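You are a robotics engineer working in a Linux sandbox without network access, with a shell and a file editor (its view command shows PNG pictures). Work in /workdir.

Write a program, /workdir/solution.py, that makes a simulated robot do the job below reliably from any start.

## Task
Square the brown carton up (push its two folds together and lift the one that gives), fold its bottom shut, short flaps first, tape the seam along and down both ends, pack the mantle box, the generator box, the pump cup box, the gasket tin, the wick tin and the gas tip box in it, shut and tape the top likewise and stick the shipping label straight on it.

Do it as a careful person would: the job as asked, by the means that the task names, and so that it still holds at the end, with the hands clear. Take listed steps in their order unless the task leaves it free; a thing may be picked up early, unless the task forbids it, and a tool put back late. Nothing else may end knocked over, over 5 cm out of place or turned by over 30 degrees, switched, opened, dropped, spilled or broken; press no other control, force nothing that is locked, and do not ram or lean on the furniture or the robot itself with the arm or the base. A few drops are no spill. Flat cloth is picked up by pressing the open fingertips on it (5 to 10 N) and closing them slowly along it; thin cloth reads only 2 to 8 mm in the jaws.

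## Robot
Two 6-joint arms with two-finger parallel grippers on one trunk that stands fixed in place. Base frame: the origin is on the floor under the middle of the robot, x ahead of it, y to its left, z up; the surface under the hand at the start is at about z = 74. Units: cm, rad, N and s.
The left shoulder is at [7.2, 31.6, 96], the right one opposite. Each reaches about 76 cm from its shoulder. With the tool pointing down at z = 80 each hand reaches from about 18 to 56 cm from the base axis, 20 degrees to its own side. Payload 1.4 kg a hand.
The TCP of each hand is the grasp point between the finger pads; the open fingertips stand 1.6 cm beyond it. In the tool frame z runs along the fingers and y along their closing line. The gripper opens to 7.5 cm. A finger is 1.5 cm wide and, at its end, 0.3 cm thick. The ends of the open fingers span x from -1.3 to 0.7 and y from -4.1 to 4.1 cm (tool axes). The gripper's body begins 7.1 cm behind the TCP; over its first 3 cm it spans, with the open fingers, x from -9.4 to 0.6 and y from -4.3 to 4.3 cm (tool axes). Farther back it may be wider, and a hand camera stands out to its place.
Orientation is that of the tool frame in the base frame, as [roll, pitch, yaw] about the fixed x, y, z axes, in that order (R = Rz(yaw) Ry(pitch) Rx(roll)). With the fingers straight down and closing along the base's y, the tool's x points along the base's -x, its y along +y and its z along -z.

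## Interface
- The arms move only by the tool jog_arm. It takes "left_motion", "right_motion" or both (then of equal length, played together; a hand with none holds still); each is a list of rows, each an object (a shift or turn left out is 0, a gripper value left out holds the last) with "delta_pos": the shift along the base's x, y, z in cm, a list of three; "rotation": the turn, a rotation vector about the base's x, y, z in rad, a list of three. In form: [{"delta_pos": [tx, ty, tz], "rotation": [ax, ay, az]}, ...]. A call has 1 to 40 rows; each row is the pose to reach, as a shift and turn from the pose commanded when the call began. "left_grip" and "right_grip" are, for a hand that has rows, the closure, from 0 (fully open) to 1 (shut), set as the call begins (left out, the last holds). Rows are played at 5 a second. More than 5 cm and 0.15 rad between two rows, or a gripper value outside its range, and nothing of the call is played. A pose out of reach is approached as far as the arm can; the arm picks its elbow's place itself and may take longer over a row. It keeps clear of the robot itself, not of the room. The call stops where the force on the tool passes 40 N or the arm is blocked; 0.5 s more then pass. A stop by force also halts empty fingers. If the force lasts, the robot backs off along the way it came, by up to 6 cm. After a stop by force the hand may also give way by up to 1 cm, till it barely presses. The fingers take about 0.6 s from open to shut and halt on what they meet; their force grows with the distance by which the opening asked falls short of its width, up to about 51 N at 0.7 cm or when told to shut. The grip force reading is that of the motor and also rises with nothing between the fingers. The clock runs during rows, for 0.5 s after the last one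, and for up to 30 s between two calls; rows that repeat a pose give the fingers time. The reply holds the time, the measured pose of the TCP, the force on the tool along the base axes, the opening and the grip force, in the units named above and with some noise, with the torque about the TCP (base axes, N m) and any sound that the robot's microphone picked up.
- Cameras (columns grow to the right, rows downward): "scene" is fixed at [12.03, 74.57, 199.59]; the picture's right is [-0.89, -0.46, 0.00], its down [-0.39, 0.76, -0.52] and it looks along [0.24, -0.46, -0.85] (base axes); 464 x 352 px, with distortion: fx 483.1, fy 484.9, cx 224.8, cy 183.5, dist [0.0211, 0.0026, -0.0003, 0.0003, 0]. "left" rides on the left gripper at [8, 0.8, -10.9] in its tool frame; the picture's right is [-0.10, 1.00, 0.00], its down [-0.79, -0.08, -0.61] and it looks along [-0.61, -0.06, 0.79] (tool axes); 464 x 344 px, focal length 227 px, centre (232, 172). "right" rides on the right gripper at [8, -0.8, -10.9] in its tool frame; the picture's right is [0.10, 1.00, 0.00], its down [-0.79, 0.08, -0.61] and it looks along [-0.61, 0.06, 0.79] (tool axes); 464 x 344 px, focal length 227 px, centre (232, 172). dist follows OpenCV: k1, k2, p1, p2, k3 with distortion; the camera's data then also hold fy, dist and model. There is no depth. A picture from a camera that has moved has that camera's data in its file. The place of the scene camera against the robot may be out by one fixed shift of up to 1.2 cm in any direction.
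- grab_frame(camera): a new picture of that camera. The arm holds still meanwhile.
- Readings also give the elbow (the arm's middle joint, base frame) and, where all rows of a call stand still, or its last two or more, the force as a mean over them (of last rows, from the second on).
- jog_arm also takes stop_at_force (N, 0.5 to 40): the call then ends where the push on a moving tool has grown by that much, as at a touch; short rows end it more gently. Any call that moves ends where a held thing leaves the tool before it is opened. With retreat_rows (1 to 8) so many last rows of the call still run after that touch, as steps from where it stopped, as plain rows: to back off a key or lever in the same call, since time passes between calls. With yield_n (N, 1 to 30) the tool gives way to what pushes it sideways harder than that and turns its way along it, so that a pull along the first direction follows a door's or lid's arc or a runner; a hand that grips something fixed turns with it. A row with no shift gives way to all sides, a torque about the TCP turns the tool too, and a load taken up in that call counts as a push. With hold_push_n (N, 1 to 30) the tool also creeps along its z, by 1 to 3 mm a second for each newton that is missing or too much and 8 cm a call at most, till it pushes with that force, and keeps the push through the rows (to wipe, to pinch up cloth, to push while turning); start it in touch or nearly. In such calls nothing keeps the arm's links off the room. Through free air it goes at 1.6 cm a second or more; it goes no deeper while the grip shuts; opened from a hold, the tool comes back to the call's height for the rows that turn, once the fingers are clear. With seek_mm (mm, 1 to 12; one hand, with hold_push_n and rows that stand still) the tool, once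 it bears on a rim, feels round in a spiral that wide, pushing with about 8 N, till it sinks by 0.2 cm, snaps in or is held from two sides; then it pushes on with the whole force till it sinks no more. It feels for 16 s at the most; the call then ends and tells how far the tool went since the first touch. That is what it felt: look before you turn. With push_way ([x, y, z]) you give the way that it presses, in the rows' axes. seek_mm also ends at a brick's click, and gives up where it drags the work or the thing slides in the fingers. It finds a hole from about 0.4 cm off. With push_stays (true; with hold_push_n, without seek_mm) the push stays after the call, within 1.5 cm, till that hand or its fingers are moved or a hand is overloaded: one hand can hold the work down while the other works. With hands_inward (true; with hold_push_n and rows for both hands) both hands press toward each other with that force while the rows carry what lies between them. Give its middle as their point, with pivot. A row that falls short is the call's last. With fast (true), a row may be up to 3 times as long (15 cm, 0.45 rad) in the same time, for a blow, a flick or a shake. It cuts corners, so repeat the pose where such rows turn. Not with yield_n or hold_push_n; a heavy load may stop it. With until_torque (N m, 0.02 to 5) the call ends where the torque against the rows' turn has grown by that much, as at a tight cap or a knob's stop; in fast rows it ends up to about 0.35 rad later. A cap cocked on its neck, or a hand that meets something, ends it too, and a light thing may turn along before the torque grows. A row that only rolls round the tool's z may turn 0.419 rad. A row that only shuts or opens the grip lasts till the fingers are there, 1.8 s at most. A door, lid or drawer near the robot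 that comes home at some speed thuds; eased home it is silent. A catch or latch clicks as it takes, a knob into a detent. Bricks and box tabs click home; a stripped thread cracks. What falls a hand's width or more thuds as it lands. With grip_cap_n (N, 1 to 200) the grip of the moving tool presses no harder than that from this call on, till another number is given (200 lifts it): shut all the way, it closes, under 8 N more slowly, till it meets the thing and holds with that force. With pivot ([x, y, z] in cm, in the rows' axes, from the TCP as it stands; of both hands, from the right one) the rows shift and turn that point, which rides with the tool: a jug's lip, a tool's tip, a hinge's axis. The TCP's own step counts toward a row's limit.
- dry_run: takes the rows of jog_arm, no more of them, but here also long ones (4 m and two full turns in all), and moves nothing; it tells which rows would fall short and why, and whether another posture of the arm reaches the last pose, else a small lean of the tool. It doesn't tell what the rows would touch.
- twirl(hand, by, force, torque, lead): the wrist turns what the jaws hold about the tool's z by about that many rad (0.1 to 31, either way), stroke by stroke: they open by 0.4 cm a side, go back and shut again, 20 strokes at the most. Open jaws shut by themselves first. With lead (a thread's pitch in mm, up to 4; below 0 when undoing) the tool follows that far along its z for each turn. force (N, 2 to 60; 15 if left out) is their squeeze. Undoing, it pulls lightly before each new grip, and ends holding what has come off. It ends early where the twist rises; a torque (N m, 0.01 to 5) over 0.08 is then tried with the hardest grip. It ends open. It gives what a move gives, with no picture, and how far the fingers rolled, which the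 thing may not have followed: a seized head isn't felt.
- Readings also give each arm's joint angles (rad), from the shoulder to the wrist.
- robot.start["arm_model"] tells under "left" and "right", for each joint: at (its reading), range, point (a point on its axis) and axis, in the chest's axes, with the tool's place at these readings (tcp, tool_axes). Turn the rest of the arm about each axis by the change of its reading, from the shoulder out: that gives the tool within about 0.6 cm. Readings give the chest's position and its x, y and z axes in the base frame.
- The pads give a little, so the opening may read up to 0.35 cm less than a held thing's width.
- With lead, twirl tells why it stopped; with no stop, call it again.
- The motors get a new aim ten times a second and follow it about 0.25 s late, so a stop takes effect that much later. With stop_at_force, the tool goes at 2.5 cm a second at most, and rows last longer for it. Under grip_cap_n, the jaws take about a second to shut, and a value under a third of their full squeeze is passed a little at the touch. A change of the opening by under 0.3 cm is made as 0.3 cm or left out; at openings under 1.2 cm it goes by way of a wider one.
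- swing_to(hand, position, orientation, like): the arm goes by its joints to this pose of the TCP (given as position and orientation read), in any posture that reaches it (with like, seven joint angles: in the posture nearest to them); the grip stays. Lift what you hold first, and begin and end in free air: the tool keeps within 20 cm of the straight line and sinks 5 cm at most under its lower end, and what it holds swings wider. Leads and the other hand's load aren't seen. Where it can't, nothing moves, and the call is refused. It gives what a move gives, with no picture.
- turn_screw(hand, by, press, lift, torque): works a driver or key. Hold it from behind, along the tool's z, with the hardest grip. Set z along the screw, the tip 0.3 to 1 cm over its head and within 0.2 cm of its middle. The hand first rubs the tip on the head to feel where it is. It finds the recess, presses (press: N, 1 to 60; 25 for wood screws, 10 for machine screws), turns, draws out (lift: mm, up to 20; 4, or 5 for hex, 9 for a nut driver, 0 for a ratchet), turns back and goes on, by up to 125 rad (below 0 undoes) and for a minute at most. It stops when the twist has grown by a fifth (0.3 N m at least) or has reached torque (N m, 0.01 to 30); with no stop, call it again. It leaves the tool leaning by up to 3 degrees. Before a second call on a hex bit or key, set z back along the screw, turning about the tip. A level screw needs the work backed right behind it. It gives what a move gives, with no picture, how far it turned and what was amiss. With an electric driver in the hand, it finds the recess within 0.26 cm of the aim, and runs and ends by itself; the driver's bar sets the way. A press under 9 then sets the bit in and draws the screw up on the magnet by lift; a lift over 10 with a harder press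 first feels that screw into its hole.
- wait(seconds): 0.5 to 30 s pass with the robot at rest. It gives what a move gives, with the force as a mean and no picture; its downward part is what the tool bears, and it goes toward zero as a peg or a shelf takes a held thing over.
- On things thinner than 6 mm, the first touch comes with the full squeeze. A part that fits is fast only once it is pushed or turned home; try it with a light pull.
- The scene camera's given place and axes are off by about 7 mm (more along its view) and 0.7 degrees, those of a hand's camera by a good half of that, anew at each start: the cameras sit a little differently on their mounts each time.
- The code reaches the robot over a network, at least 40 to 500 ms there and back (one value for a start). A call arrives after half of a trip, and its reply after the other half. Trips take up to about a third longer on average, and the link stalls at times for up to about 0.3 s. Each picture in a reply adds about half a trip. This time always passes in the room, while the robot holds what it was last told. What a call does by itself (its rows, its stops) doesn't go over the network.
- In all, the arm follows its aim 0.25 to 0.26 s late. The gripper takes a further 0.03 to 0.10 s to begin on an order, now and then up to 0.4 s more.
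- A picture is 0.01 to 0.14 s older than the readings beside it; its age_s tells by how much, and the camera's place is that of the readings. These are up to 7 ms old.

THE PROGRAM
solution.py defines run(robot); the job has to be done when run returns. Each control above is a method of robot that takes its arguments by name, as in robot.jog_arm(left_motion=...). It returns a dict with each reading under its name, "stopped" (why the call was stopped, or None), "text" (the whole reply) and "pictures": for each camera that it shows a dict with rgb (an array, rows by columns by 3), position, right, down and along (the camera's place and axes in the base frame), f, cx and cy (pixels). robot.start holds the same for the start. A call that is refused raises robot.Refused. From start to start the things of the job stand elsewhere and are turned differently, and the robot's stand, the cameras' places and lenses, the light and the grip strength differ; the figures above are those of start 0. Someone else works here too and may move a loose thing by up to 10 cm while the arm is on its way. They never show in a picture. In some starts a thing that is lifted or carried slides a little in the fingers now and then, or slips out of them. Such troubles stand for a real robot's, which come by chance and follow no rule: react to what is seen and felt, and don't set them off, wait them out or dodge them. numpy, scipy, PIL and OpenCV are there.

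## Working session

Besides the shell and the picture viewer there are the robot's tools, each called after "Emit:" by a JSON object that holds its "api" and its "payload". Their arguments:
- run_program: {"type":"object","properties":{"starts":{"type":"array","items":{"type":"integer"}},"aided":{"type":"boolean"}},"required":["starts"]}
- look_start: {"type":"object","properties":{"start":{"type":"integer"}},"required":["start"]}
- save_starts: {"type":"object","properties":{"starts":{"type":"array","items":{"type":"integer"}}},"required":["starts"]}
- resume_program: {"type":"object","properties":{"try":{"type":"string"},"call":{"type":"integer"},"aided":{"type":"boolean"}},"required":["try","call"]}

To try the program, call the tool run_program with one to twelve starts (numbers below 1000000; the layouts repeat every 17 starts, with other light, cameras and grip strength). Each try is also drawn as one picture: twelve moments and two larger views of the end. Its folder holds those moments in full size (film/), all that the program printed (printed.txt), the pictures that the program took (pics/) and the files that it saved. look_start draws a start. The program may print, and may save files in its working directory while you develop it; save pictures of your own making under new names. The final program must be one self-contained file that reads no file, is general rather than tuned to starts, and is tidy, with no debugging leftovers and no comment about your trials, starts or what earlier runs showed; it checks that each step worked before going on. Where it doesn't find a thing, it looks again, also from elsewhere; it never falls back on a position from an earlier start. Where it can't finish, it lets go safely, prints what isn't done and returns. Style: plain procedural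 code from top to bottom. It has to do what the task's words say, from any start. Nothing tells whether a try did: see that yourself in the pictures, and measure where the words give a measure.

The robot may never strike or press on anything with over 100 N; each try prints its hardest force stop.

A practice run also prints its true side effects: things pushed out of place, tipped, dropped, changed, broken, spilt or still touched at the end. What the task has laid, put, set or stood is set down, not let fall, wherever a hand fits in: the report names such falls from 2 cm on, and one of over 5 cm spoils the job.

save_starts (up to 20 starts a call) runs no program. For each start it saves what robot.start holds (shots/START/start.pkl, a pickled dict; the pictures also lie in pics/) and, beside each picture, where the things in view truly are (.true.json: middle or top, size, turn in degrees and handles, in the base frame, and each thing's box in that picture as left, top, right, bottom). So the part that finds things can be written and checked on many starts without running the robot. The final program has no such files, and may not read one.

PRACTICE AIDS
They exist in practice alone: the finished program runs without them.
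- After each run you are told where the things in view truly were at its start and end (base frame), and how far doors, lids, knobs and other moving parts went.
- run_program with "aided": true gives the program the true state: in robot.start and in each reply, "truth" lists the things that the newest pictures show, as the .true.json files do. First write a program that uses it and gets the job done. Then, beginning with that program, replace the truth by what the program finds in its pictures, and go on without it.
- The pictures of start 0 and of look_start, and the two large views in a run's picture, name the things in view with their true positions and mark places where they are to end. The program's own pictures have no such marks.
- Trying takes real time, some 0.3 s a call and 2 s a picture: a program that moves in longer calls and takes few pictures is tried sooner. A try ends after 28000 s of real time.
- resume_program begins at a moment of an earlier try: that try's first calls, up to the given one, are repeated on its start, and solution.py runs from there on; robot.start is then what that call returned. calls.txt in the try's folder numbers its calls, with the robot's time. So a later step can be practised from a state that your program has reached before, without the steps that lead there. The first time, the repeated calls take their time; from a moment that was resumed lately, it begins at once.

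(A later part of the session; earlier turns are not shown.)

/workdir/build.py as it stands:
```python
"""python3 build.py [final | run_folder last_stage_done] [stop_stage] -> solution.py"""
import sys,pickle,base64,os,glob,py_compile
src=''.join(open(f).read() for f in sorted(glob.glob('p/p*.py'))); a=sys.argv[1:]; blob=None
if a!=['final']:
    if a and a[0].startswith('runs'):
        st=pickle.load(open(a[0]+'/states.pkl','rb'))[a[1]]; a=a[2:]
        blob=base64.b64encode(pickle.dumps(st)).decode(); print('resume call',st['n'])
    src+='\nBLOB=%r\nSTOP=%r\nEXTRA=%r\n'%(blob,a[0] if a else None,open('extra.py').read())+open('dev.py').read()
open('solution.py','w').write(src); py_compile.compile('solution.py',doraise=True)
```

```bash
cd /workdir && cat p/p6_job.py p/p9_pack.py
```

```text
# ---------------------------------------------------------------- looking round

SURVEY = np.array([[0.89, -0.22, 1.59, 1.32, 2.13, -0.49], [0.68, -0.19, 1.93, 1.4, 2.36, -1.0],
                   [1.0, -0.06, 2.47, 1.24, 2.45, -0.47], [0.62, 0.11, 2.37, -0.23, 2.34, -1.66],
                   [0.08, 0.66, 0.88, 1.41, 1.03, -0.98], [0.34, 0.55, 0.97, 1.18, 1.64, 0.56],
                   [0.08, 0.74, 0.95, 1.42, 0.82, 1.33], [-0.22, 0.34, 1.34, 1.13, 1.52, 1.49],
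                   [0.08, 0.56, 1.49, 0.59, 0.85, 1.43], [0.06, -0.27, 2.52, 0.27, 1.02, 1.28],
                   [-0.53, -0.58, 2.1, 1.18, 0.96, 0.71], [-0.38, -0.31, 1.56, 1.35, 1.28, 0.3]])
known = {}                        # where things were seen last, or are expected: x, y, heading and more


def survey():
    """Look round with both hands, calibrate the arms on these views and find everything; if need be, again from elsewhere."""
    views = []
    for change in (0, 0.1, -0.1):
        for q in SURVEY:
            swing({hand: [forward(hand, q + change * vec(0.5, -0.5, 0, -0.5, 1, -2))[:2]] for hand in SIDE},
                  jaws=dict.fromkeys(SIDE, OPEN), hold=3)
            views = views[-31:] + [look(hand) for hand in SIDE]
        try:
            calibrate(views)
            balance(views)
            return take_stock(views)
        except Trouble as trouble:
            last_trouble = trouble
    raise last_trouble


def take_stock(views):
    def note(name, found, least=0.25):
        if found[1] < least:
            raise Trouble('the %s is not to be seen' % name)
        known[name] = found[0]

    coloured = [name for name in ORDER if ORDER[name][0] in HUES]
    for name in coloured:
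        note(name, find_item(name, views, GRID[..., 1] > 0), least_score(name))
    middle = np.median([known[name] for name in coloured], axis=0)
    note('order board', find_board(ORDER_BOARD, views, within(middle, 9), range(0, 180, 4)))
    for name in ORDER.keys() - coloured:
        note(name, find_item(name, views, inside(ORDER_BOARD, known['order board'])), least_score(name))
    note('gun', find_gun(views, GRID[..., 1] < 0))
    note('label', find_label(views, within(known['gun'][:2] - (14, 10), 16)))
    note('tool board', find_board(TOOL_BOARD, views, within(known['label'][:2] + (0.5, 8.5), 4), known['label'][2] + np.arange(-6, 7, 2)))
    known['sheet'] = sheet_foot(views)
    known['table edge'] = known['tool board'][0] - 19.5
    note('flat carton', find_flat(views, room_map() > 0))


def room_map():
    """How far each cell between the boards is from them."""
    between_boards = (GRID[..., 1] > known['tool board'][1]) & (GRID[..., 1] < known['order board'][1])
    free = between_boards & ~inside(ORDER_BOARD, known['order board']) & ~inside(TOOL_BOARD, known['tool board'])
    return CELL * (cv2.distanceTransform(free.astype(np.uint8), cv2.DIST_L2, 5) - cv2.distanceTransform(1 - free.astype(np.uint8), cv2.DIST_L2, 5))


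def free_place(outline, wish, room=1.5):
    """The place beside the wished one where an outline has so much room between the boards, or the most."""
    rim = np.vstack([np.linspace(a, b, 40) for a, b in zip(outline, np.roll(outline, 1, 0))]) @ turn(Z, wish[2]).T
    shifts = np.arange(-20, 20, 0.25)
    cells = (rim[:, :2] + wish[:2] + shifts[:, None, None] * Y[:2] - GRID[0, 0, :2]) / CELL
    rooms = sample(room_map(), cells[..., ::-1]).min(1)
    return wish + shifts[np.argmax(np.minimum(rooms, room) - 0.01 * np.abs(shifts))] * Y


def frame(place, z=0):
    """Middle, forward axis and left axis of something that lies level."""
    return vec(place[0], place[1], z), direction(place[2]), direction(place[2] + 90)


# ---------------------------------------------------------------- squaring the carton

def see_flat():
    for offset in (vec(-14, 19, 33), vec(-20, 14, 38), vec(-8, 22, 30)):
        views = watch(frame(known['flat carton'], TABLE)[0], offset=offset)
        place, score = fit(placed(FLAT_CARTON), known['flat carton'], [1.5, 1.5, 4], views, 'tan')
        if score < 0.33:
            place, score = find_flat(views, room_map() > 0)
        if score > 0.33:
            known['flat carton'] = vec(place[0], place[1], wrapped(place[2]))
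            return known['flat carton']
    raise Trouble('the flat carton is not to be seen')


def drag_flat(start, goal):
    """Press a finger of each hand on the flat carton and slide it, keeping off the boards."""
    mean = (start[2] + goal[2]) / 2
    apart = min(13, 10.3 / max(0.1, abs(sin(mean))))
    way = [start] + [free_place(FLAT, place) for place in np.linspace(start, goal, 7)[1:-1]] + [goal]

    def spot(hand, place):
        return frame(place, 75)[0] + turn(Z, place[2] - mean) @ vec(0, apart * SIDE[hand], 0)

    def press(place, up=0, force=0, drag=0):
        def waypoint(hand):
            p, along = spot(hand, place) + up * Z, unit(spot(hand, goal) - spot(hand, start))
            return leaning(hand, p, tool(tilted(outward(hand, p), 10), -X), drag * along - force * Z)
        return waypoint

    swing({hand: [press(start, 5)(hand)] for hand in SIDE}, jaws=dict.fromkeys(SIDE, 0))
    both(press(start, 1.2), step=1)
    both(press(start), press(start, 0, 7), step=0.4)
    both(*[press(place, 0, 7, 3) for place in way], step=0.9, hold=2)
    both(press(goal), press(goal, 6), step=1.5)


def lay_out():
    """Bring the flat carton to where both hands can work on it. Large turns are made in steps, near the table's edge."""
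    for _ in range(12):
        place = see_flat()
        if abs(place[2]) > 35:
            x = max(39, known['table edge'] + 11)
            goal = free_place(FLAT, vec(x, place[1], place[2] - (35 if abs(place[0] - x) < 3 else 10) * np.sign(place[2])))
        else:
            goal = free_place(FLAT, vec(min(51, known['sheet'] - 13.3), place[1], 0))
        if (np.abs(place - goal) < (1.5, 2, 5)).all():
            return
        drag_flat(place, goal)
        known['flat carton'] = goal
    raise Trouble('the flat carton does not slide into place')


def on_flap(ahead, left, pitch):
    """Axes for jaws that take the flat carton's near flap by its faces."""
    return tool(tilted(ahead, 90 - pitch) * cos(12) + left * sin(12), -left)


def hook_flap():
    """Get a finger of the right hand under the upper layer's long flap while the left holds the carton, and grip it."""
    for _ in range(4):
        middle, ahead, left = frame(known['flat carton'], TABLE)
        R = on_flap(ahead, left, 33)

        def finger(along, up, force=ZERO, R=R, opening=OPEN):
            return tipped(middle - 6.5 * left + along * ahead + up * Z + (opening / 2 + 0.3) * R[:, 1] * np.sign(R[2, 1]), R, force)

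        def pin(aside, up, force=0):
            return leaning('left', middle + (aside - 0.5) * left + 2.5 * ahead + up * Z, tool(0.45 * ahead - 0.9 * left - Z, -ahead), -force * Z)

        swing({'left': [pin(12, 10)], 'right': [finger(-13, 9)]}, jaws={'left': 0, 'right': OPEN})
        move({'left': [pin(0, 3)], 'right': [finger(-14, 2.5)]}, step=1.5)
        move({'left': [pin(0, 0.8), pin(0, 0.8, 12)], 'right': [finger(-14, 0.5), finger(-14, -0.9)]}, step=0.35, hold=1)
        floor = pose('right')[0][2] - finger(0, 0)[0][2]
        go('right', finger(-14, floor + 0.6), finger(-13, floor + 0.15), finger(-11, floor + 0.25), step=0.4)
        edge = (pose('right')[0] - finger(0, 0)[0]) @ ahead
        go('right', finger(edge + 0.1, floor + 1.4, ahead + Z), finger(edge + 3, floor + 0.9, 4 * ahead + Z), step=0.4)
        depth = (pose('right')[0] - finger(0, 0)[0]) @ ahead
        go('right', finger(depth, floor + 0.7), step=0.4)
        go('left', pin(0, 0.8), pin(0, 4), pin(12, 10), step=2)
        go('right', finger(depth + 1.2, floor + 7.5, R=on_flap(ahead, left, 29), opening=0.4), jaws=0, step=1, hold=4)
        if 0.12 < width('right') < 0.45:
            return
        go('right', finger(depth, floor + 1.5), finger(-14.5, 1.5), finger(-14, 9), jaws=OPEN, step=0.8)
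        lay_out()
    raise Trouble('the flap of the flat carton cannot be gripped')


def square_up():
    """Press the two folds toward each other and raise the upper layer, on past square because the card springs back."""
    _, ahead, left = frame(known['flat carton'])
    far = level(pose('right')[0]) + TABLE * Z + 24.7 * left + 23.5 * ahead            # where the left fold meets the table
    shift = far[1] - free_place(rectangle(25, 22), vec(far[0] - 12.5, min(far[1], 8) - 11, 0))[1] - 11

    def opened(angle, push=0, gap=0, up=0):
        pitch, bend = np.interp(angle, [15, 75], [24, 0]), np.interp(angle, [30, 75, 100, 130], [0, 12, 10, 13])
        along, normal = np.array([ahead, Z]) @ turn(left, pitch).T
        fold = far - 12.9 * along - np.interp(angle, [30, 90], [0, shift]) * left + CARD * normal
        held = fold - (15 * cos(angle) + 9.5) * left - 12 * along + (15 * sin(angle) + 0.4 + 7 * sin(bend)) * normal
        stop = fold - 2 * along
        force = push * unit(held - stop + np.interp(angle, [0, 40], [4, 0]) * normal)
        R = tool(0.4 * ahead - np.interp(angle, [40, 100], [0.05, 0.8]) * left - Z, -ahead)
        tip = stop + (0.6 + gap) * left + R[:, 2] * min(stop[2] - 74.5, 3) / -R[2, 2]
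        twist = turn(ahead, np.interp(angle, [2, 15, 40, 65], [0, 6, 6, 0]))
        return {'left': tipped(tip + up * Z, R, force),
                'right': (held, twist @ on_flap(ahead, left, pitch + bend), -force - np.interp(angle, [70, 100], [0, 7]) * Z)}.get

    swing({'left': [opened(2, gap=3.5, up=7)('left')], 'right': [opened(2)('right')]})
    go('left', opened(2, gap=3)('left'), step=1.5)
    go('left', opened(2)('left'), step=0.6)
    both(opened(2, 6), step=0.6)
    both(*[opened(angle, push) for angle, push in ((15, 7), (30, 8), (50, 8), (65, 7), (80, 6), (100, 4))], step=0.7, hold=2)
    both(opened(100, gap=5, up=4), opened(110, gap=12, up=10), opened(128, gap=17, up=18), step=1, hold=2)
    go('right', opened(110)('right'), opened(90)('right')[:2], step=1.2)
    if width('right') < 0.12:
        raise Trouble('the carton slipped from the fingers')


def stand_up():
    """Hang the squared carton from its flap, turn it lengthwise and set it down bottom up."""
    def held(pitch, yaw):
        return turn(Z, -yaw) @ turn(Y, pitch) @ on_flap(X, Y, 0)

    known['carton'], known['rim'] = np.r_[folding_place(), 0, 0, 0, 0, -5], BOTTOM_UP
    middle, ahead, left = frame(known['carton'], 99.2)
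    p, end, R = aim['right'][0], middle + ahead - 8.4 * left, held(96, 90 - known['carton'][2])
    if go('right', (p + 7 * Z, held(25, 0)), (vec(39, p[1], 106), held(60, 0)), (vec(35, p[1] - 3, 105), held(76, 35)),
          (vec(38, end[1], 105), R), (end + 3 * Z, lean('right', end + 3 * Z, R, 0.04)), step=1.5, angle=0.07):
        go('right', (end, R), step=0.5, hold=2)
        grip('right', 3)
        go('right', (end + vec(-3, 0, 6), turn(Y, -10) @ R))
    else:                          # it has slipped, and with luck stands under the hand
        p, R = pose('right')
        angle = heading(-R[:, 0])
        known['carton'][:3] = *(p - direction(angle) + 8.4 * direction(angle + 90))[:2], angle
        withdraw('right')
    see_carton((2, 2, 4, 10, 4, 4, 4, 6))


# ---------------------------------------------------------------- turning the carton over and packing it

# Per item: where the hand lets go in the carton (along, to the left, height, pitch) and how far beyond the item's middle it grips.
# The ends stay low, because the short flaps swing down into the carton when they are creased.
SLOTS = {'mantle box': (-0.4, 2.4, 78.1, 0, 1.7), 'generator box': (-0.4, -3, 78.1, 0, 2.4), 'pump cup box': (-0.5, -2.9, 80, 0, 0.5),
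         'gasket tin': (4.7, 3.2, 77.8, 24, 0), 'wick tin': (-0.5, 2.6, 80.6, 0, 0), 'gas tip box': (4.1, -3.3, 77.8, 24, 0)}
FRAGILE = {'mantle box'}


def packing_place():
    """Where the left hand can stand upright inside the carton."""
    y = free_place(rectangle(25, 17), vec(42, 4, 0), 2)[1]
    return free_place(rectangle(25, 17), vec(max(42 + 0.5 * (y - 4), known['table edge'] + 6.5), y, 0), 2)


def clamp(p, angle, spin, gap=0, force=0):
    """Level fingers on both long walls, with p between them. They spin about their length as the carton tips."""
    def waypoint(hand):
        toe = np.interp(spin, (0, 80), (0.05 if hand == 'left' else 0.3, 0.24))
        R, out = tool(toe * X - SIDE[hand] * Y - 0.165 * Z, turn(Y, 70 + spin) @ X), direction(angle + 90 * SIDE[hand])
        return tipped(p + (7.95 + gap) * out, R, -force * out)
    return waypoint


def bring_on_end(way):
    """Clamp the carton at the first of the places (point, heading, spin), lead it through them and leave it standing on its end."""
    end = vec(52.8, end_place()[1], 91.6)
    both(clamp(*way[0], 2), step=2)
    both(clamp(*way[0]), clamp(*way[0], 0, 5), step=0.6, hold=2)
    both(*[clamp(*place, 0, 5) for place in way[1:] + [(end, 0, 90)]], step=0.7, angle=0.05, hold=2)
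    both(clamp(end, 0, 90), clamp(end, 0, 90, 3), clamp(end + vec(-4.8, 0, 7.4), 0, 70, 7), step=1)
    known['on end'] = end_place()


def end_place():
    return vec(50.6, free_place(rectangle(20, 17), vec(47, 0, 0))[1], 0)


def tip_over():
    """Clamp the long walls near their near end, lift that end and lead it on till the carton stands on its far end."""
    middle, ahead, _ = frame(known['carton'], 88.8)
    start, angle = middle - 6.5 * ahead, known['carton'][2]
    swing({hand: [clamp(start + vec(3, 0, 8.2), angle, 0, 5)(hand)] for hand in SIDE}, jaws=dict.fromkeys(SIDE, 0), grip_cap_n=200)
    way = ((start[0], 88.8, 0, 0), (start[0] + 1.5, 93, 20, 0.2), (38.5, 97.7, 55, 0.7), (43, 97, 80, 1), (48, 95.2, 88, 1))
    bring_on_end([(vec(x, start[1] + part * (end_place()[1] - start[1]), z), (1 - part) * angle, spin) for x, z, spin, part in way])


def shift_on_end():
    middle, ahead, _ = frame(known['on end'], 91.6)
    start = middle + 2.2 * ahead, known['on end'][2], 90
    swing({hand: [clamp(start[0] + vec(-2, 0, 7.4), start[1], 70, 7)(hand)] for hand in SIDE}, jaws=dict.fromkeys(SIDE, 0))
    bring_on_end([start])


def see_on_end():
    """Whether the carton is seen to stand on its end."""
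    corners, faces = open_carton(UPRIGHT)(np.zeros(8))
    model = placed(((corners - 79.2 * Z) @ turn(Y, -90).T + 85.3 * Z, faces + [[4, 5, 6, 7]]))
    views = []
    for offset in (vec(-22, 22, 22), vec(-24, 14, 28)):
        views += watch(frame(known['on end'], 88)[0] - 4 * X, SIDE, offset)
        place, score = best_fit(model, [known['on end'] + x * X for x in (-3, 0, 3)], [2, 1.5, 5], views, 'tan', 20)
        if score > 0.16:
            known['on end'] = place
            return True
    return False


def take_top_flap():
    """Grip the left top flap of the carton that stands on its end. Tells whether that worked."""
    if (np.abs(known['on end'] - end_place()) > (2.5, 4, 10)).any():
        shift_on_end()
        return False
    middle, ahead, left = frame(known['on end'], 85.4)
    p, R = middle - 10.4 * ahead + 7.7 * left, tool(tilted(ahead, 82), -Z)
    before, above = (p - 4.8 * ahead + 0.7 * Z, R), (p - 5.5 * ahead + 9 * Z + left, turn(left, 18) @ R)
    swing({'left': [above], 'right': [parked('right')]}, jaws={'left': 4.2})
    go('left', before, (p, R), step=1, hold=2)
    grip('left', 0, hold=5)
    if width('left') > 0.12:
        return True
    go('left', before, above, jaws=4.2, step=1)
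    return False


def set_upright():
    """Let the carton swing under the hand that holds its top flap, and set it down. Tells whether it has left its end."""
    def held(p, pitch):
        return p, tool(tilted(X, pitch), -X - Z)

    known['carton'], known['rim'] = np.r_[packing_place(), np.zeros(5)], UPRIGHT
    (p, R, _), end = aim['left'], frame(known['carton'], 89.7)[0] + 7.7 * Y
    if go('left', (p + 3 * Z, R), held(vec(39, (p[1] + end[1]) / 2, 92), 55), held(vec(40.5, end[1] - 1, 94), 25),
          (end + 2.5 * Z, lean('left', *held(end + 2.5 * Z, 0), 0.04)), step=1, angle=0.05):
        go('left', (end - 0.4 * Z, lean('left', *held(end, -3), 0.04)), step=0.5, hold=2)
        grip('left', 3)
        go('left', held(end + 7 * Z, 15))
    else:                          # it has slipped, and fallen either onto its bottom or back onto its end
        p, R, _ = aim['left']
        known['on end'][:2] = known['carton'][:2] = (p + 5.5 * R[:, 2] - 7.7 * Y)[:2]
        known['on end'][0] += 4
        go('left', (p - 3 * R[:, 2] + 2 * Z, R), jaws=3)
        withdraw('left')
        if see_on_end():
            return False
    see_carton((2, 2, 5, 1, 4, 4, 4, 5))
    return True


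def turn_over():
    for _ in range(3):
        tip_over()
        if see_on_end():
            break
        see_carton((3, 3, 8, 0.5, 0.1, 0.1, 0.1, 0.1))
    else:
        raise Trouble('the carton does not tip onto its end')
    if not any((attempt == 0 or see_on_end()) and take_top_flap() and set_upright() for attempt in range(7)):
        raise Trouble('the carton cannot be set upright')


def clear_of_carton(p, R):
    middle, ahead, left = frame(known['carton'])
    local = np.abs((p + HAND_CORNERS @ R.T - middle) @ np.array([ahead, left, Z]).T)
    return (local > (HALF_LENGTH + 2, HALF_WIDTH + 2.2, UPRIGHT + FLAP + 2)).any(1).all()


def grasp(name):
    """How to take an item: the pose, and the width that comes between the jaws."""
    _, length, breadth, _ = ORDER[name]
    wished, beyond = SLOTS[name][3:]
    turns = range(0, 360, 15 if 'tin' in name else 90 if length < 5.5 else 180)
    options = [(abs(pitch - wished) * (0.3 + length / 9) + 1.5 * abs(side) + 1.2 * abs(skew) + 9 * (quarter % 180 > 0) * (length > breadth),
                quarter, pitch, side, skew)
               for quarter in turns for pitch in range(-12, 49, 4) for side in range(-18, 19, 6) for skew in (0, -8, 8)]
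    for _, quarter, pitch, side, skew in sorted(options):
        along, across = direction(known[name][2] + quarter + skew), breadth if quarter % 180 == 0 else length
        R = turn(along, side) @ tool(tilted(along, pitch), -along)
        p = frame(known[name], BOARD + 1 + abs(sin(side)) * across / 3)[0] + beyond * along - 1.6 * R[2, 2] * Z + 0.3 * R[:, 0]
        if all(margin('left', q, R) > 0.07 and clear_of_carton(q, R) for q in (p, p - 4 * R[:, 2])):
            return p, R, across
    raise Trouble('the %s is out of reach' % name)


def see_item(name):
    """Look for an item all over the left half of the table."""
    views = []
    for target in (known[name], known['order board'], packing_place() + 16 * Y):
        views += watch(frame(target, BOARD)[0], ['left'], vec(-12, -3, 30))
        place, score = find_item(name, views, within(known[name], 14 + 16 * (len(views) - 1)) & ~inside(rectangle(25, 18), known['carton']))
        if score > least_score(name):
            known[name] = place
            return
    raise Trouble('the %s is not to be seen' % name)


def take_item(name):
    """Pick an item up; gives the pose that the hand took it at."""
    for _ in range(5):
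        p, R, across = grasp(name)
        swing({'left': [over('left', p, R, 17), over('left', p, R, 11)], 'right': [parked('right')] * 2}, jaws={'left': OPEN}, hold=3)
        place, score = fit_item(name, [look('left')], known[name])
        if score < least_score(name):
            see_item(name)
            continue
        moved, known[name] = np.linalg.norm(place[:2] - known[name][:2]), place
        if moved > 1.5:
            continue
        p, R, across = grasp(name)
        swing({'left': [over('left', p, R, 10), over('left', p, R, 4)]}, jaws={'left': min(OPEN, across + 2.6)}, grip_cap_n=200)
        go('left', (p, R), step=0.8, hold=2)
        grip('left', 0, hold=8, grip_cap_n=14 if name in FRAGILE else 28)
        if min(abs(width('left') - size) for size in ORDER[name][1:]) < 0.7 and go('left', over('left', p, R, 4), over('left', p, R, 12), step=1.5):
            return p, R
        go('left', aim['left'], over('left', p, R, 11), jaws=OPEN, grip_cap_n=200, step=1)
    raise Trouble('the %s cannot be picked up' % name)


def dangles(name, p, R):
    """Whether a long item, taken at a pose, is seen to have swung down about the grip."""
    colour, length, breadth, height = ORDER[name]
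    if length < 6:
        return False
    corners, faces = placed(prism(rectangle(length, breadth), BOARD, BOARD + height))(known[name][:3])
    corners = (corners - p) @ R
    corners -= corners.mean(0) * Y
    view = dict(look('left'), camera=mounted('left'))
    swung = best_fit(lambda x: (corners @ turn(Y, x[0]).T + x[1:], faces), [(angle, 0, 0, 0) for angle in (0, -35, -70)],
                     [12, 0.3, 0.15, 0.35], [view], colour)[0][0]
    return abs(swung) > 30


def put_back(name, p, R):
    """Stand a dangling item's low end where it lay, and lay the item down about that end."""
    reach = ORDER[name][1] / 2 + SLOTS[name][4]
    along = -unit(level(R[:, 0]))
    arc = [p + reach * ((cos(angle) - 1) * along + sin(angle) * Z) for angle in range(60, -1, -15)]
    arc = [(point, lean('left', point, R, 0.07)) for point in [arc[0] + 5 * Z] + arc]
    go('left', *by_joints('left', aim['left'], beside_carton(), over('left', p, R, 17), arc[0]), step=2.2, angle=0.1)
    go('left', *arc, step=0.6, hold=2)
    grip('left', OPEN, grip_cap_n=200)
    go('left', over('left', p, R, 11))


def in_carton(along, aside, height, pitch):
    """A pose of the left hand in or over the carton, pitched further where reaching there takes that.

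    A pitched hand also leans sideways, which lets its fingers come nearer to the wall.
    """
    middle, ahead, left = frame(known['carton'])
    p = middle + along * ahead + aside * left + height * Z
    options = [(p, turn(ahead, 0.08 * pitch * aside) @ tool(tilted(ahead, angle), -ahead)) for angle in range(pitch, 45)]
    return max(options, key=lambda option: min(margin('left', *option), 0.06))


def beside_carton():
    return in_carton(-2, 17, 101, 0)


def stow(name, taken_at, R):
    """Lower the held item through the middle of the opening, where the hand fits, and let go of it in its slot.

    Tells whether it is in the carton. An item that hangs askew lands on its far edge and falls back, so it is let go farther on.
    """
    along, aside, height, pitch, _ = SLOTS[name]
    slant, entry = np.clip(math.degrees(math.asin(-R[2, 0])) - pitch, -10, 35), 0.2 + 0.163 * pitch
    along, height = along + 0.05 * slant, height + 0.02 * abs(slant) * (height > 79)
    beyond = max(along, entry + 1.1) if pitch else along          # the far row comes down clear of the near one
    places = [(entry, aside / 2, z) for z in (100.5, 97, 94, 90, 87, 84)] + [(entry, aside, 83.3), ((entry + beyond) / 2, aside, 81.5)]
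    for _ in range(3):
        way = [in_carton(*place, pitch) for place in places]
        if go('left', *by_joints('left', aim['left'], beside_carton()), way[0], step=2.2, angle=0.1, hold=1):
            if dangles(name, taken_at, R):
                put_back(name, taken_at, R)
                return False
            go('left', *way[1:], *[in_carton(end, aside, height, pitch) for end in (beyond, along)], step=0.8, angle=0.05, hold=2)
        p, (middle, ahead, left) = aim['left'][0], frame(known['carton'])
        over_opening = abs((p - middle) @ ahead) < 8 and abs((p - middle) @ left) < 5
        let_go = width('left') < 1.5 or over_opening and p[2] < height + 3
        if let_go:
            grip('left', min(OPEN, width('left') + 1), grip_cap_n=200)
        if over_opening:
            go('left', *[waypoint for waypoint in way[:0:-1] if waypoint[0][2] > p[2]], way[0], step=1.3, angle=0.07)
        see_carton((1, 1, 3, 0.5, 3, 3, 3, 3), SIDE if let_go else ['right'])
        if let_go:
            return over_opening
        swing({'right': [parked('right')]})
    raise Trouble('the %s does not go into the carton' % name)


def pack():
    for name in ORDER:
        if off_place(packing_place(), (4, 6.5, 15)):
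            carry_to(packing_place())
        if not any(stow(name, *take_item(name)) for _ in range(4)):
            raise Trouble('the %s keeps slipping from the fingers' % name)
```

```bash
cd /workdir && cat p/p7_fold.py p/pz_run.py p/pa_label.py
```

```text
# ---------------------------------------------------------------- folding the flaps

FAR, NEAR, LEFT, RIGHT = range(4)
BOTTOM_UP, UPRIGHT = 91.65, 84.3          # height of the upper creases


def see_carton(spread=(1.5, 1.5, 5, 1.5, 3, 3, 3, 3), hands=SIDE):
    """Look where the standing carton is and how its flaps stand."""
    model, views = open_carton(known['rim'], min(known['carton'][4 + LEFT:]) > 80), []
    for offset in (vec(-15, 24, 26), vec(-22, 20, 32), vec(-6, 27, 28)):
        views += watch(frame(known['carton'], known['rim'])[0], hands, offset)
        place, score = fit(model, known['carton'], spread, views, 'tan', 24)
        if score < 0.2:
            starts = [known['carton'] + np.r_[x, y, np.zeros(6)] for x in (-7, 0, 7) for y in (-7, 0, 7)]
            rough = best_fit(model, starts, np.maximum(spread, (3, 3, 10, 0, 0, 0, 0, 0)), views, 'tan', 20)[0]
            place, score = best_fit(model, [place, rough], spread, views, 'tan', 24)
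        if score > 0.165 - 0.02 * (len(views) / len(hands) - 1):
            known['carton'] = place
            return views
    raise Trouble('the carton is not to be seen')


def see_flap(side, expected):
    """Look how far a flap that was just worked on stands folded."""
    def evidence(angle):
        corners, faces = open_carton(known['rim'])(np.where(np.arange(8) == 4 + side, angle, known['carton']))
        face = faces[4 + side]
        spots = spots_along(corners, list(zip(face[1:], face[2:] + face[:1])), 48)
        return support(corners[None], faces, spots, views, 'tan', 2)[0] + 0.06 * (angle > expected - 12)

    before, known['carton'][4 + side] = known['carton'][4 + side], expected
    views = see_carton()
    known['carton'][4 + side] = max(np.arange(before, min(expected + 32, 96), 3), key=evidence)


def folding_place():
    """Near where the carton will be taped, with its near wall on the table."""
    ahead = max(0, known['table edge'] - 30)
    return free_place(rectangle(25, 17), vec(41.5 + ahead, -6 + ahead, 6), 1)


def off_place(place, tolerance):
    """Whether the carton stands too far from a place."""
    return (np.abs(known['carton'][:3] - place) > tolerance).any()


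def hinge(side, place=None):
    """The middle of a flap's crease, and the outward normal of the wall under it."""
    place = known['carton'] if place is None else place
    middle, ahead, left = frame(place, known['rim'])
    across, sign = direction(place[2] + 90 + place[3]), 1 if side in (FAR, LEFT) else -1
    if side in (FAR, NEAR):
        return middle + sign * (HALF_LENGTH + CARD / 2) * ahead - CARD * Z, sign * cross(across, Z)
    return middle + sign * (HALF_WIDTH + CARD / 2) * across, sign * left


def on_arc(side, angle, radius, off=0):
    """A point on a flap that is folded by the angle, or so far off its outer face."""
    crease, out = hinge(side)
    return crease + radius * (Z * cos(angle) - out * sin(angle)) + off * (out * cos(angle) + Z * sin(angle))


def lead(sides, places):
    """Take the carton by upright flaps, one for each hand, and lead it through the places."""
    def edge(hand, place, up=0):
        crease, out = hinge(sides[hand], place)
        along = cross(out, Z) * (1 if sides[hand] == LEFT else -1)
        back = 3 if sides[hand] == NEAR else 0
        p = crease + (6.4 + up) * Z - (back + 0.5 * up) * along
        options = [(p, tool(tilted(along, pitch), -along)) for pitch in range(20 + 3 * back, 56, 3)]
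        return max(options, key=lambda option: min(margin(hand, *option), 0.08))

    start = known['carton']
    swing({hand: [edge(hand, start, 6) if hand in sides else parked(hand)] for hand in SIDE}, jaws=dict.fromkeys(sides, 5))
    move({hand: [edge(hand, start)] for hand in sides}, step=0.8)
    move({hand: [edge(hand, start)] for hand in sides}, jaws=dict.fromkeys(sides, 0), hold=4, grip_cap_n=200)
    if all(grips(hand) for hand in sides):
        move({hand: [edge(hand, place, 0.3) for place in places] for hand in sides}, step=0.7, angle=0.04, hold=2)
        way = np.linspace(places[-1], start[:4], 21)
        reached = min(way, key=lambda place: sum(np.linalg.norm(edge(hand, place, 0.3)[0] - aim[hand][0]) for hand in sides))
        known['carton'] = np.r_[reached, start[4:]]
    move({hand: [edge(hand, known['carton'])] for hand in sides}, jaws=dict.fromkeys(sides, 3), hold=3)
    move({hand: [edge(hand, known['carton'], 6)] for hand in sides})
    see_carton((1.2, 1.2, 4, 2 * len(sides) - 1, 4, 4, 5, 5))


def carry_to(place):
    lead({'left': LEFT} if known['carton'][1] + place[1] > -4 else {'right': RIGHT}, [np.r_[place, known['carton'][3]]])


def true_up():
    """Work the walls to and fro till they stay square."""
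    for _ in range(4):
        if abs(known['carton'][3]) < 4:
            return
        if off_place(folding_place(), (6, 6, 18)):
            carry_to(folding_place())
        past = -13 * np.sign(known['carton'][3])
        lead({'left': NEAR, 'right': RIGHT}, [np.r_[folding_place(), shear] for shear in (past, 0)])
    raise Trouble('the carton does not stay square')


def brace(hand, side, gap=0, up=0, force=0, place=None):
    """Fingertips against a wall, just under its crease."""
    crease, out = hinge(side, place)
    own = direction(heading(out) + 90) * np.sign(direction(heading(out) + 90)[1]) * SIDE[hand]
    if side == FAR:
        R, normal = tool(out - 0.28 * own - Z, -out), unit(out + Z)
        return leaning(hand, crease - 1.5 * own + 2.1 * R[:, 2] + (0.8 + gap) * normal + up * Z, R, -0.8 * force * normal)
    if side == NEAR:
        R, p = tool(-1.1 * out - 0.2 * own - Z, own), crease + (0.4 + gap) * out + (up - 1) * Z
    else:
        R, p = tool(-(1.5 if known['rim'] == BOTTOM_UP else 1.2) * out + 0.05 * up * X - Z, -Z), crease + (0.4 + gap) * out + (up - 1.8) * Z
    return leaning(hand, p + 0.4 * up * SIDE[hand] * Y, R, -force * out)


def slide_to(place):
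    """Clamp the long walls and slide the carton."""
    def clamp(where, gap=0, up=0, force=0):
        return lambda hand: brace(hand, LEFT if hand == 'left' else RIGHT, gap, up, force, where)

    start, goal = known['carton'], np.r_[place, known['carton'][3:]]
    swing({hand: [clamp(start, 2.5, 11)(hand)] for hand in SIDE}, jaws=dict.fromkeys(SIDE, 6))
    both(clamp(start, 2.5), step=2)
    both(clamp(start), clamp(start, 0, 0, 4), clamp(goal, 0, 0, 4), clamp(goal), step=0.5, angle=0.03, hold=2)
    both(clamp(goal, 2.5), clamp(goal, 2.5, 11))
    known['carton'] = goal
    see_carton()


def fold_far_flap():
    """The left hand bears on the flap's edge and then on its face, while the right backs the near wall."""
    _, ahead, left = frame(known['carton'])

    def pull(angle):
        return np.interp(angle, [30, 50, 70, 90], [0, 2.4, 1.6, 0])

    def finger(angle, up=0, share=1):
        z = unit(np.interp(angle, [0, 40, 90], [0.95, 0.9, 0.35]) * ahead - 0.45 * left - Z)
        R, force = tool(z, left), -share * (np.interp(angle, [0, 10, 30, 60, 90, 110], [7, 8, 6, 4.5, 5.5, 7]) * Z + pull(angle) * ahead)
        if angle <= 40:
            return on_arc(FAR, angle, FLAP) + z + 0.4 * R[:, 1] * np.sign(R[2, 1]) + up * Z, R, force
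        return leaning('left', on_arc(FAR, angle, np.interp(angle, [80, 120], [5.7, 5]), 0.4) + up * Z, R, force)

    swing({'right': [brace('right', NEAR, 3, 11)], 'left': [finger(0, 5, 0)]}, jaws=dict.fromkeys(SIDE, 0))
    move({'right': [brace('right', NEAR, 2.5), brace('right', NEAR)], 'left': [finger(0, 4, 0), finger(0, 3, 0)]}, step=1.3)
    angles = range(0, 121, 10)
    move({'left': [finger(0, 0, 0)] + [finger(angle) for angle in angles],
          'right': [brace('right', NEAR, force=0.8 * pull(angle)) for angle in (0, *angles)]}, step=0.6, hold=2)
    move({'left': [finger(100, 0, 0.4), finger(90, 0, 0), finger(80, 4, 0), finger(60, 9, 0)],
          'right': [brace('right', NEAR, gap, up) for gap, up in ((1, 0), (2, 0), (4, 5), (4, 11))]}, step=1.5)


def fold_flap(side):
    """One hand pushes the flap over while the other backs the opposite wall."""
    long = side != NEAR
    hand, other = ('left', 'right') if side == LEFT else ('right', 'left')
    crease, out = hinge(side)
    if long:                       # a level finger keeps its hold on the flap, so that the carton cannot tip
        way, camera = direction(-76 * SIDE[hand]), 0.6 * X - Z
        strokes = [(-0.5, 5, 82, 1, 0), (0.8, 5, 82, 7.5, 3.5), (2.5, 4.9, 80, 7, 4), (4, 4.3, 68, 4.5, 4.5), (4.9, 2.6, 52, 1.5, 5.5),
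                   (5.2, -0.4, 36, 0, 6.5)]
    else:
        way, camera = unit(0.4 * Y - out), out
        strokes = [(-0.5, 6.2, 57, 1, 0), (0.8, 6.2, 57, 5.5, 0.3), (2.8, 5.5, 54, 5, 1.3), (4.3, 4.4, 50, 3.4, 2.6), (5, 2.6, 45, 1.1, 4.1),
                   (5.2, 0.4, 38, 0, 4.9)]

    def finger(inward, up, pitch, push=0, press=0):
        return leaning(hand, crease - inward * out + up * Z, tool(tilted(way, pitch), camera), -push * out - press * Z)

    def backing(gap, up=0, push=0):
        return brace(other, side ^ 1, gap, up, 0.9 * push)

    swing({hand: [finger(-4, 11, 55)], other: [backing(2.5, 11)]}, jaws={hand: 0, other: 6 if long else 0})
    move({hand: [finger(-3, *strokes[0][1:3])], other: [backing(2.5)]}, step=2)
    move({hand: [finger(*stroke) for stroke in strokes],
          other: [backing(gap, 0, stroke[3]) for stroke, gap in zip(strokes, (0, 0, 0, 0, 1, 2))]}, step=0.6, angle=0.05, hold=2)
    move({hand: [finger(5, 2, 40), finger(2.5, 5.5, 45), finger(-1, 11, 45)], other: [backing(2.5, up) for up in (0, 2, 11)]}, step=1.5)


def crease_flap(side):
    """Pinch a folded short flap against its own wall, so that it springs back no higher than level."""
    crease, out = hinge(side)
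    left = frame(known['carton'])[2]

    def jaws(depth, inward, force=0):
        p, R, _ = leaning('right', crease - 3.6 * left - depth * Z, tool(-Z - 0.06 * left, -left))
        slant = max(depth, 0) * (R[:, 2] @ out) / -R[2, 2]
        return p + (0.7 * slant - inward) * out, R, -force * Z

    swing({'right': [jaws(-11, 1.3)], 'left': [parked('left')]}, jaws={'right': 5.2})
    go('right', jaws(-5, 1.3))
    for depth, inward, opening in ((-1.2, 1.3, 5.2), (-1.2, 1.1, 6.4), (2.4, 1.1, 6.4), (2.4, 1.1, 4.4), (4.9, 1.2, 4.4), (4.9, 0.8, 2)):
        go('right', jaws(depth, inward, 2.5), jaws=opening, step=0.6, hold=2)
    for depth, opening in ((4.6, 4.6), (3.4, 5.6), (1.8, 6.6), (-2, OPEN)):
        go('right', aim['right'][:2], jaws(depth, 1.3), jaws=opening, step=0.4)
    go('right', jaws(-11, 1.3))


def fold_flaps():
    """Short flaps first. Each step is chosen from how the flaps are seen to stand."""
    for _ in range(24):
        angles = known['carton'][4:]
        untouched = max(angles[LEFT], angles[RIGHT]) < 20
        creased = min(angles[FAR], angles[NEAR]) >= 74
        wanted = taping_place() - (1.1, 0, 0.5) if creased else folding_place()      # the long flaps push it on a little
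        if untouched and off_place(wanted, (1.2, 1.5, 3) if creased else (3, 3, 9)):
            carry_to(wanted)
            continue
        for side, least, expected, work in ((FAR, 40, 70, lambda _: fold_far_flap()), (NEAR, 35, 50, fold_flap),
                                            (NEAR, 74 * untouched, 88, crease_flap), (FAR, 74 * untouched, 88, crease_flap),
                                            (LEFT, 38, 50, fold_flap), (RIGHT, 38, 50, fold_flap)):
            if angles[side] < least:
                work(side)
                see_flap(side, expected)
                break
        else:
            return
        if side == LEFT and known['carton'][4 + LEFT] < 20:                         # it has jammed on a short flap
            crease_flap(FAR)
            see_carton()
            crease_flap(NEAR)
            see_carton()
    raise Trouble('the flaps do not fold')




# ---------------------------------------------------------------- the job

JOB = [('finding the things', [survey]),
       ('squaring the carton', [lay_out, hook_flap, square_up, stand_up, true_up]),
       ('folding the bottom shut', [fold_flaps]),
       ('taping the bottom', [tape_seam]),
       ('turning the carton over', [turn_over]),
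       ('packing', [pack]),
       ('folding the top shut', [fold_flaps]),
       ('taping the top', [tape_seam]),
       ('sticking the label on', [take_label, stick_label, check_label]),
       ('putting the tape gun back', [check_gun])]


def let_go(hand):
    """Set down what the hand still holds, and take it clear."""
    p, R, _ = aim[hand]
    if hand == 'right' and holds_gun():
        go(hand, (p + 6 * Z, lean(hand, p + 6 * Z, R)))
        put_gun()
    elif grips(hand):
        low = level(p) + min(p[2], BOARD + 2.5) * Z
        go(hand, (low, lean(hand, low, R)), step=0.5, stop_at_force=6)
    withdraw(hand)


def run(robot):
    link.update(robot=robot, reply=robot.start)
    for hand in SIDE:
        restart(hand)
    for done, (_, steps) in enumerate(JOB):
        try:
            for step in steps:
                step()
        except (Trouble, robot.Refused) as trouble:
            print('Stopped: %s. Not done: %s.' % (trouble, ', '.join(name for name, _ in JOB[done:])))
            break
    else:
        print('The carton is packed, taped and labelled.')
    for hand in SIDE:
        try:
            let_go(hand)
        except (Trouble, robot.Refused) as trouble:
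            print('The %s hand could not be taken clear: %s.' % (hand, trouble))


# ---------------------------------------------------------------- the label

LABEL_ASIDE = 3.4                 # the label lies on the left flap, from the seam to the edge
LABEL_SKEW = 2                    # it settles turned to the right of the fingers by so much


def on_label(middle, ahead, pitch, length=0, angle=0, back=0, up=0):
    """The right hand pinching the near end of a label, of which a length is lifted by an angle."""
    p = middle + (-4 - back + length * (1 - cos(angle))) * ahead + (up + length * sin(angle)) * Z
    return tipped(p, tool(tilted(ahead, 90 - pitch), cross(Z, ahead)))


def see_label():
    views = []
    for offset in (vec(-14, -5, 22), vec(-10, -12, 26), vec(-18, -9, 26)):
        views += watch(frame(known['label'], FEEDER_TOP)[0], ['right'], offset)
        place, score = find_label(views, within(known['label'], 13))
        if score > 0.4:
            known['label'] = place
            return
    raise Trouble('the label is not to be seen')


def take_label():
    """Peel the label off upward; pulling it back would drag the feeder along."""
    for _ in range(4):
        see_label()
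        middle, ahead, _ = frame(known['label'], FEEDER_TOP)
        swing({'right': [on_label(middle, ahead, 45, back=6, up=10)], 'left': [parked('left')]}, jaws={'right': 3.4}, hold=3, grip_cap_n=200)
        place, score = find_label([look('right')], within(known['label'], 13))
        if score < 0.3 or np.linalg.norm(place[:2] - known['label'][:2]) > 1.2:
            continue
        if not swing({'right': [on_label(middle, ahead, 30, back=4.5, up=0.6)]}, hold=2):
            continue
        settle('right')
        go('right', on_label(middle, ahead, 26), step=0.6, hold=2)
        grip('right', 0, hold=5)
        go('right', *[on_label(middle, ahead, angle + 8, length, angle) for length, angle in ((2, 25), (3, 35), (4.5, 45), (6.5, 50), (11, 50))],
           step=0.4, hold=2)
        go('right', on_label(middle, ahead, 35, up=15), step=1, hold=2)
        if find_label([look('right')], within(known['label'], 13))[1] < 0.3:
            return
    raise Trouble('the label does not come off its feeder')


def stick_label():
    """Roll the label down from its far end, hold it with the left hand, draw the fingers out and press it on all over."""
    middle, _, left = top_frame()
    middle, ahead = middle + LABEL_ASIDE * left, direction(known['carton'][2] + LABEL_SKEW)
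    go('right', *by_joints('right', aim['right'], on_label(middle, ahead, 30, 9.7, 36, up=7)), on_label(middle, ahead, 25, 9.7, 36, up=1.5), step=2, hold=2)
    settle('right')
    go('right', *[on_label(middle, ahead, 22, *lift) for lift in ((9.7, 34), (7, 28), (4.5, 22), (2.5, 15))], step=0.5, hold=2)
    swing({'left': [dab(6, 12, 8), dab(5, LABEL_ASIDE, 2)]}, jaws={'left': 0})
    go('left', dab(5, LABEL_ASIDE, 0), dab(5, LABEL_ASIDE, 0, 5), step=0.5, hold=2)
    go('right', on_label(middle, ahead, 22, up=1), jaws=1.5, hold=3)
    go('right', on_label(middle, ahead, 22, back=5, up=1), step=0.5)
    go('right', on_label(middle - 12 * left, ahead, 40, back=6, up=12))
    for along in (3, 1, -1, -3, -4.8):
        go('left', dab(along + 2, LABEL_ASIDE, 1), dab(along, LABEL_ASIDE, 1), dab(along, LABEL_ASIDE, 0), dab(along, LABEL_ASIDE, 0, 5), step=0.6, hold=1)
    go('left', dab(-4.8, LABEL_ASIDE, 0), dab(-3, 8, 10), step=1.5)


def check_label():
    views = see_carton()
    middle, _, left = top_frame()
    middle = middle + LABEL_ASIDE * left
    place, score = fit(placed(prism(LABEL, middle[2], middle[2])), np.r_[middle[:2], known['carton'][2]], [1.2, 1.2, 6], views, 'white')
    if score < 0.3 or abs(place[2] - known['carton'][2]) > 8:
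        raise Trouble('the label does not lie straight on the carton')
```

```bash
cd /workdir && cat dev.py && tail -30 runs/151*/log.txt && python3 build.py runs/149_start45 tape_seam pack
```

```text
# ================= development harness =================
import pickle, base64, traceback, time
np.set_printoptions(precision=2, suppress=True, linewidth=170)
DEV = {'n': 0, 'log': [], 'looks': [], 'truth': {}, 'fake': False, 'stage': ''}
STATE = ['joint_error', 'base_error', 'mount_error', 'white', 'command', 'aim', 'lag', 'bias', 'load', 'borne', 'known']
def fm(v, d=1): return '[' + ' '.join('%.*f' % (d, x) for x in np.ravel(v)) + ']'
class Proxy:
    def __init__(s, robot): s.r = robot; s.start = robot.start; s.Refused = getattr(robot, 'Refused', Exception)
    def jog_arm(s, **a):
        r = s.r.jog_arm(**a); DEV['n'] += 1
        now = dict(command, **{h: (command[h][0] + a[h + '_motion'][-1]['delta_pos'], rotation(a[h + '_motion'][-1]['rotation']) @ command[h][1]) for h in SIDE if h + '_motion' in a})
        DEV['log'].append((DEV['n'], DEV['stage'], {k: v for k, v in r.items() if k not in ('pictures', 'arm_model', 'truth')}, now, dict(aim), [h for h in SIDE if h + '_motion' in a], dict(load), dict(borne)))
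        x = ' | '.join(l[:150] for l in r['text'].split('\n') if l and not l.startswith(('clock', 'left_', 'right_', 'chest', 'stopped')) and 'joints allow' not in l and 'heard: rip' not in l and 'stops so far' not in l)
        if r['stopped'] or x: log('!', (r['stopped'] or '')[:110], x)
        return r
    def swing_to(s, **a):
        DEV['n'] += 1; log('! realign'); return s.r.swing_to(**a)
    def wait(s, **a):
        DEV['n'] += 1; return s.r.wait(**a)
    def grab_frame(s, camera):
        r = s.r.grab_frame(camera=camera); DEV['n'] += 1
        T = {o['name']: o for o in r.get('truth') or []}
        if DEV.get('tn') != DEV['n'] - 1: DEV['truth'] = {}
        DEV['tn'] = DEV['n']; DEV['truth'].update(T)
        if not DEV['fake']:
            DEV['looks'].append(dict(n=DEV['n'], stage=DEV['stage'], hand=camera, png=cv2.imencode('.png', r['pictures'][camera]['rgb'])[1], cam={k: v for k, v in r['pictures'][camera].items() if k != 'rgb'}, truth=T,
                                     w=width(camera) if camera in SIDE else 0))
        return r
LOG = []
def log(*a): LOG.append('%d ' % DEV['n'] + ' '.join(map(str, a)))
STEPS = [f for _, fs in JOB for f in fs]
exec(EXTRA)
def run(robot):
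    link.update(robot=Proxy(robot), reply=robot.start)
    for hand in SIDE: restart(hand)
    steps = [s if callable(s) else s[1] for s in STEPS]; names = []
    for f in steps: names.append(f.__name__ + ('2' if f.__name__ in names else ''))
    k = 0; states = {}; g = globals()
    if BLOB:
        st = pickle.loads(base64.b64decode(BLOB)); k = names.index(st['stage']) + 1; DEV['n'] = st['n']
        for a in STATE: g[a].update(st[a])
        if DEV['fake']: link['reply'] = dict(link['reply'], **st['reply'])
    def keep(key, name): states[key] = pickle.loads(pickle.dumps(dict({a: g[a] for a in STATE}, stage=name, n=DEV['n'], reply={k: v for k, v in link['reply'].items() if k not in ('pictures', 'arm_model', 'truth')})))
    DEV['keep'] = lambda: keep(str(DEV['n']), names[names.index(DEV['stage']) - 1])
    try:
        for f, name in list(zip(steps, names))[k:]:
            DEV['stage'] = name; log('--', name); f(); keep(name, name)
            if name == STOP: break
        print('DONE', DEV['n'], link['reply']['clock']); log('DONE')
    except Exception as e:
        log('FAILED', repr(e)[:100]); print('FAILED', DEV['stage'], DEV['n'], repr(e)[:200], ' < '.join('%s:%d' % (f.name, f.lineno) for f in traceback.extract_tb(e.__traceback__)[:0:-1][:5]))
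    if not DEV['fake'] and not STOP:
        DEV['stage'] = 'end'
        for hand in SIDE:
            try: let_go(hand)
            except Exception as e: print('let_go', repr(e))
    if not DEV['fake']:
        open('log.txt', 'w').write('\n'.join(LOG) + '\n'); pickle.dump(states, open('states.pkl', 'wb')); pickle.dump({k: DEV[k] for k in ('log', 'looks')}, open('dev.pkl', 'wb'))
197 -- turn_over
206 on end [50.3 -0.1 1.0] 0.25 [50.3 7.8 85.4]-89/90
213 ! realign
214 ! realign
215 cut 8 33 [39.3 8.8 90.0] ([48.3, 9.0, 85.9], -8.0, 91)
223 ! realign
223 on end [45.3 1.3 1.2] 0.22 [45.1 8.8 85.4]-89/90
226 on end [45.1 1.1 1.5] 0.24 [45.1 8.8 85.4]-89/90
234 on end [50.6 0.0 -1.2] 0.24 [50.9 7.8 85.4]-91/90
241 ! realign
242 ! realign
243 cut 14 33 [39.1 10.0 91.8] ([58.4, 10.0, 79.2], -3.0, 90)
254 ! realign
254 on end [47.4 2.3 -1.2] 0.07 [58.4 10.0 79.2]-3/90
258 ! realign
258 carton [58.4 2.2] [-2 -0 2 1 0 -0] 0.29 true [58.0 2.3] [-3 0 nan 1 0 1] z79.2
258 DONE
resume call 197
```

Emit:
{"api": "resume_program", "payload": {"try": "runs/149_start45", "call": 197, "aided": true}}

```text
start 45: the program ran to its end; ended at 892 s after 150 calls; force stops 0; side effects: none; picture: runs/152_start45/film.png
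truly, at the start (base frame, cm): brown carton middle [39.3, 12.0, 74.2], turned -90.0 degrees; mantle box middle [55.1, 34.8, 76.7], turned -161.0 degrees; brown carton inside top [34.9, 12.0, 81.8], turned -90.0 degrees; generator box middle [46.9, 54.6, 76.4], turned -161.0 degrees; pump cup box middle [45.3, 31.0, 76.6], turned -157.0 degrees; gasket tin middle [51.8, 44.7, 76.4], turned -161.0 degrees; wick tin middle [41.5, 40.8, 76.8], turned -157.0 degrees; gas tip box middle [36.6, 50.7, 76.5], turned -156.0 degrees; shipping label middle [47.4, -41.4, 82.7], turned -89.0 degrees; brown carton back bottom flap middle [30.3, -3.0, 75.1], turned to 0.0 degrees (shut 90.0, open 0.0); brown carton front bottom flap middle [30.4, 12.0, 74.2], turned to 0.0 degrees (shut 90.0, open 0.0); brown carton back wall middle [39.2, -3.0, 75.1], turned to 178.0 degrees (shut 90.0, open 0.0); brown carton left bottom flap middle [30.9, 15.5, 74.8], turned to 0.0 degrees (shut 90.0, open 0.0); brown carton left wall middle [39.4, 15.5, 74.8], turned to 2.0 degrees (shut 90.0, open 0.0); brown carton back top flap middle [48.1, -3.1, 75.1], turned to 0.0 degrees (shut 90.0, open 0.0); brown carton front top flap middle [48.2, 11.9, 74.2], turned to 0.0 degrees (shut 90.0, open 0.0)
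truly, at the end (base frame, cm): brown carton middle [41.5, 13.1, 79.2], turned 4.0 degrees; pump cup box middle [41.7, 2.6, 78.3], turned -176.0 degrees; wick tin middle [41.4, 8.5, 79.1], turned -146.0 degrees; gas tip box middle [46.7, 2.7, 76.0], turned -174.0 degrees; shipping label middle [47.4, -41.4, 82.7], turned -89.0 degrees; brown carton front top flap middle [41.5, 13.1, 88.1], turned to -0.5 degrees (shut 90.0, open 0.0); brown carton back top flap middle [42.6, -2.2, 88.2], turned to 0.1 degrees (shut 90.0, open 0.0); brown carton left top flap middle [30.9, 4.7, 87.8], turned to -0.3 degrees (shut 90.0, open 0.0); brown carton back wall middle [42.6, -2.3, 79.3], turned to 90.3 degrees (shut 90.0, open 0.0); brown carton left wall middle [30.9, 4.6, 79.3], turned to 89.7 degrees (shut 90.0, open 0.0); brown carton right top flap middle [53.3, 6.2, 87.8], turned to -1.1 degrees (shut 90.0, open 0.0); brown carton left bottom flap middle [34.7, 4.9, 74.6], turned to 89.8 degrees (shut 90.0, open 0.0); brown carton right wall middle [53.2, 6.1, 79.3], turned to 89.7 degrees (shut 90.0, open 0.0); red tape gun middle [46.9, -26.0, 78.1], turned 1.0 degrees; brown carton right bottom flap middle [49.4, 5.9, 74.6], turned to 89.8 degrees (shut 90.0, open 0.0); order board middle [46.5, 43.2, 74.6], turned -159.0 degrees
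truly, parts that move: brown carton back bottom flap turns from 90 (shut) to 0 (open) degrees: 0 at the start, 0 to 90.2 on the way, 89.8 at the end; brown carton front bottom flap turns from 90 (shut) to 0 (open) degrees: 0 at the start, 0 to 90.3 on the way, 90.1 at the end; brown carton back wall turns from 90 (shut) to 0 (open) degrees: 178 at the start, 90.3 to 178 on the way, 90.3 at the end; brown carton left bottom flap turns from 90 (shut) to 0 (open) degrees: 0 at the start, 0 to 90 on the way, 89.8 at the end; brown carton left wall turns from 90 (shut) to 0 (open) degrees: 2 at the start, 2 to 89.7 on the way, 89.7 at the end; brown carton back top flap turns from 90 (shut) to 0 (open) degrees: 0 at the start, 0 to 1.3 on the way, 0.1 at the end; brown carton front top flap turns from 90 (shut) to 0 (open) degrees: 0 at the start, -0.5 to 1.2 on the way, -0.5 at the end; brown carton right bottom flap turns from 90 (shut) to 0 (open) degrees: 90 at the start, 89.8 to 90 on the way, 89.8 at the end
DONE 347 891.1
```

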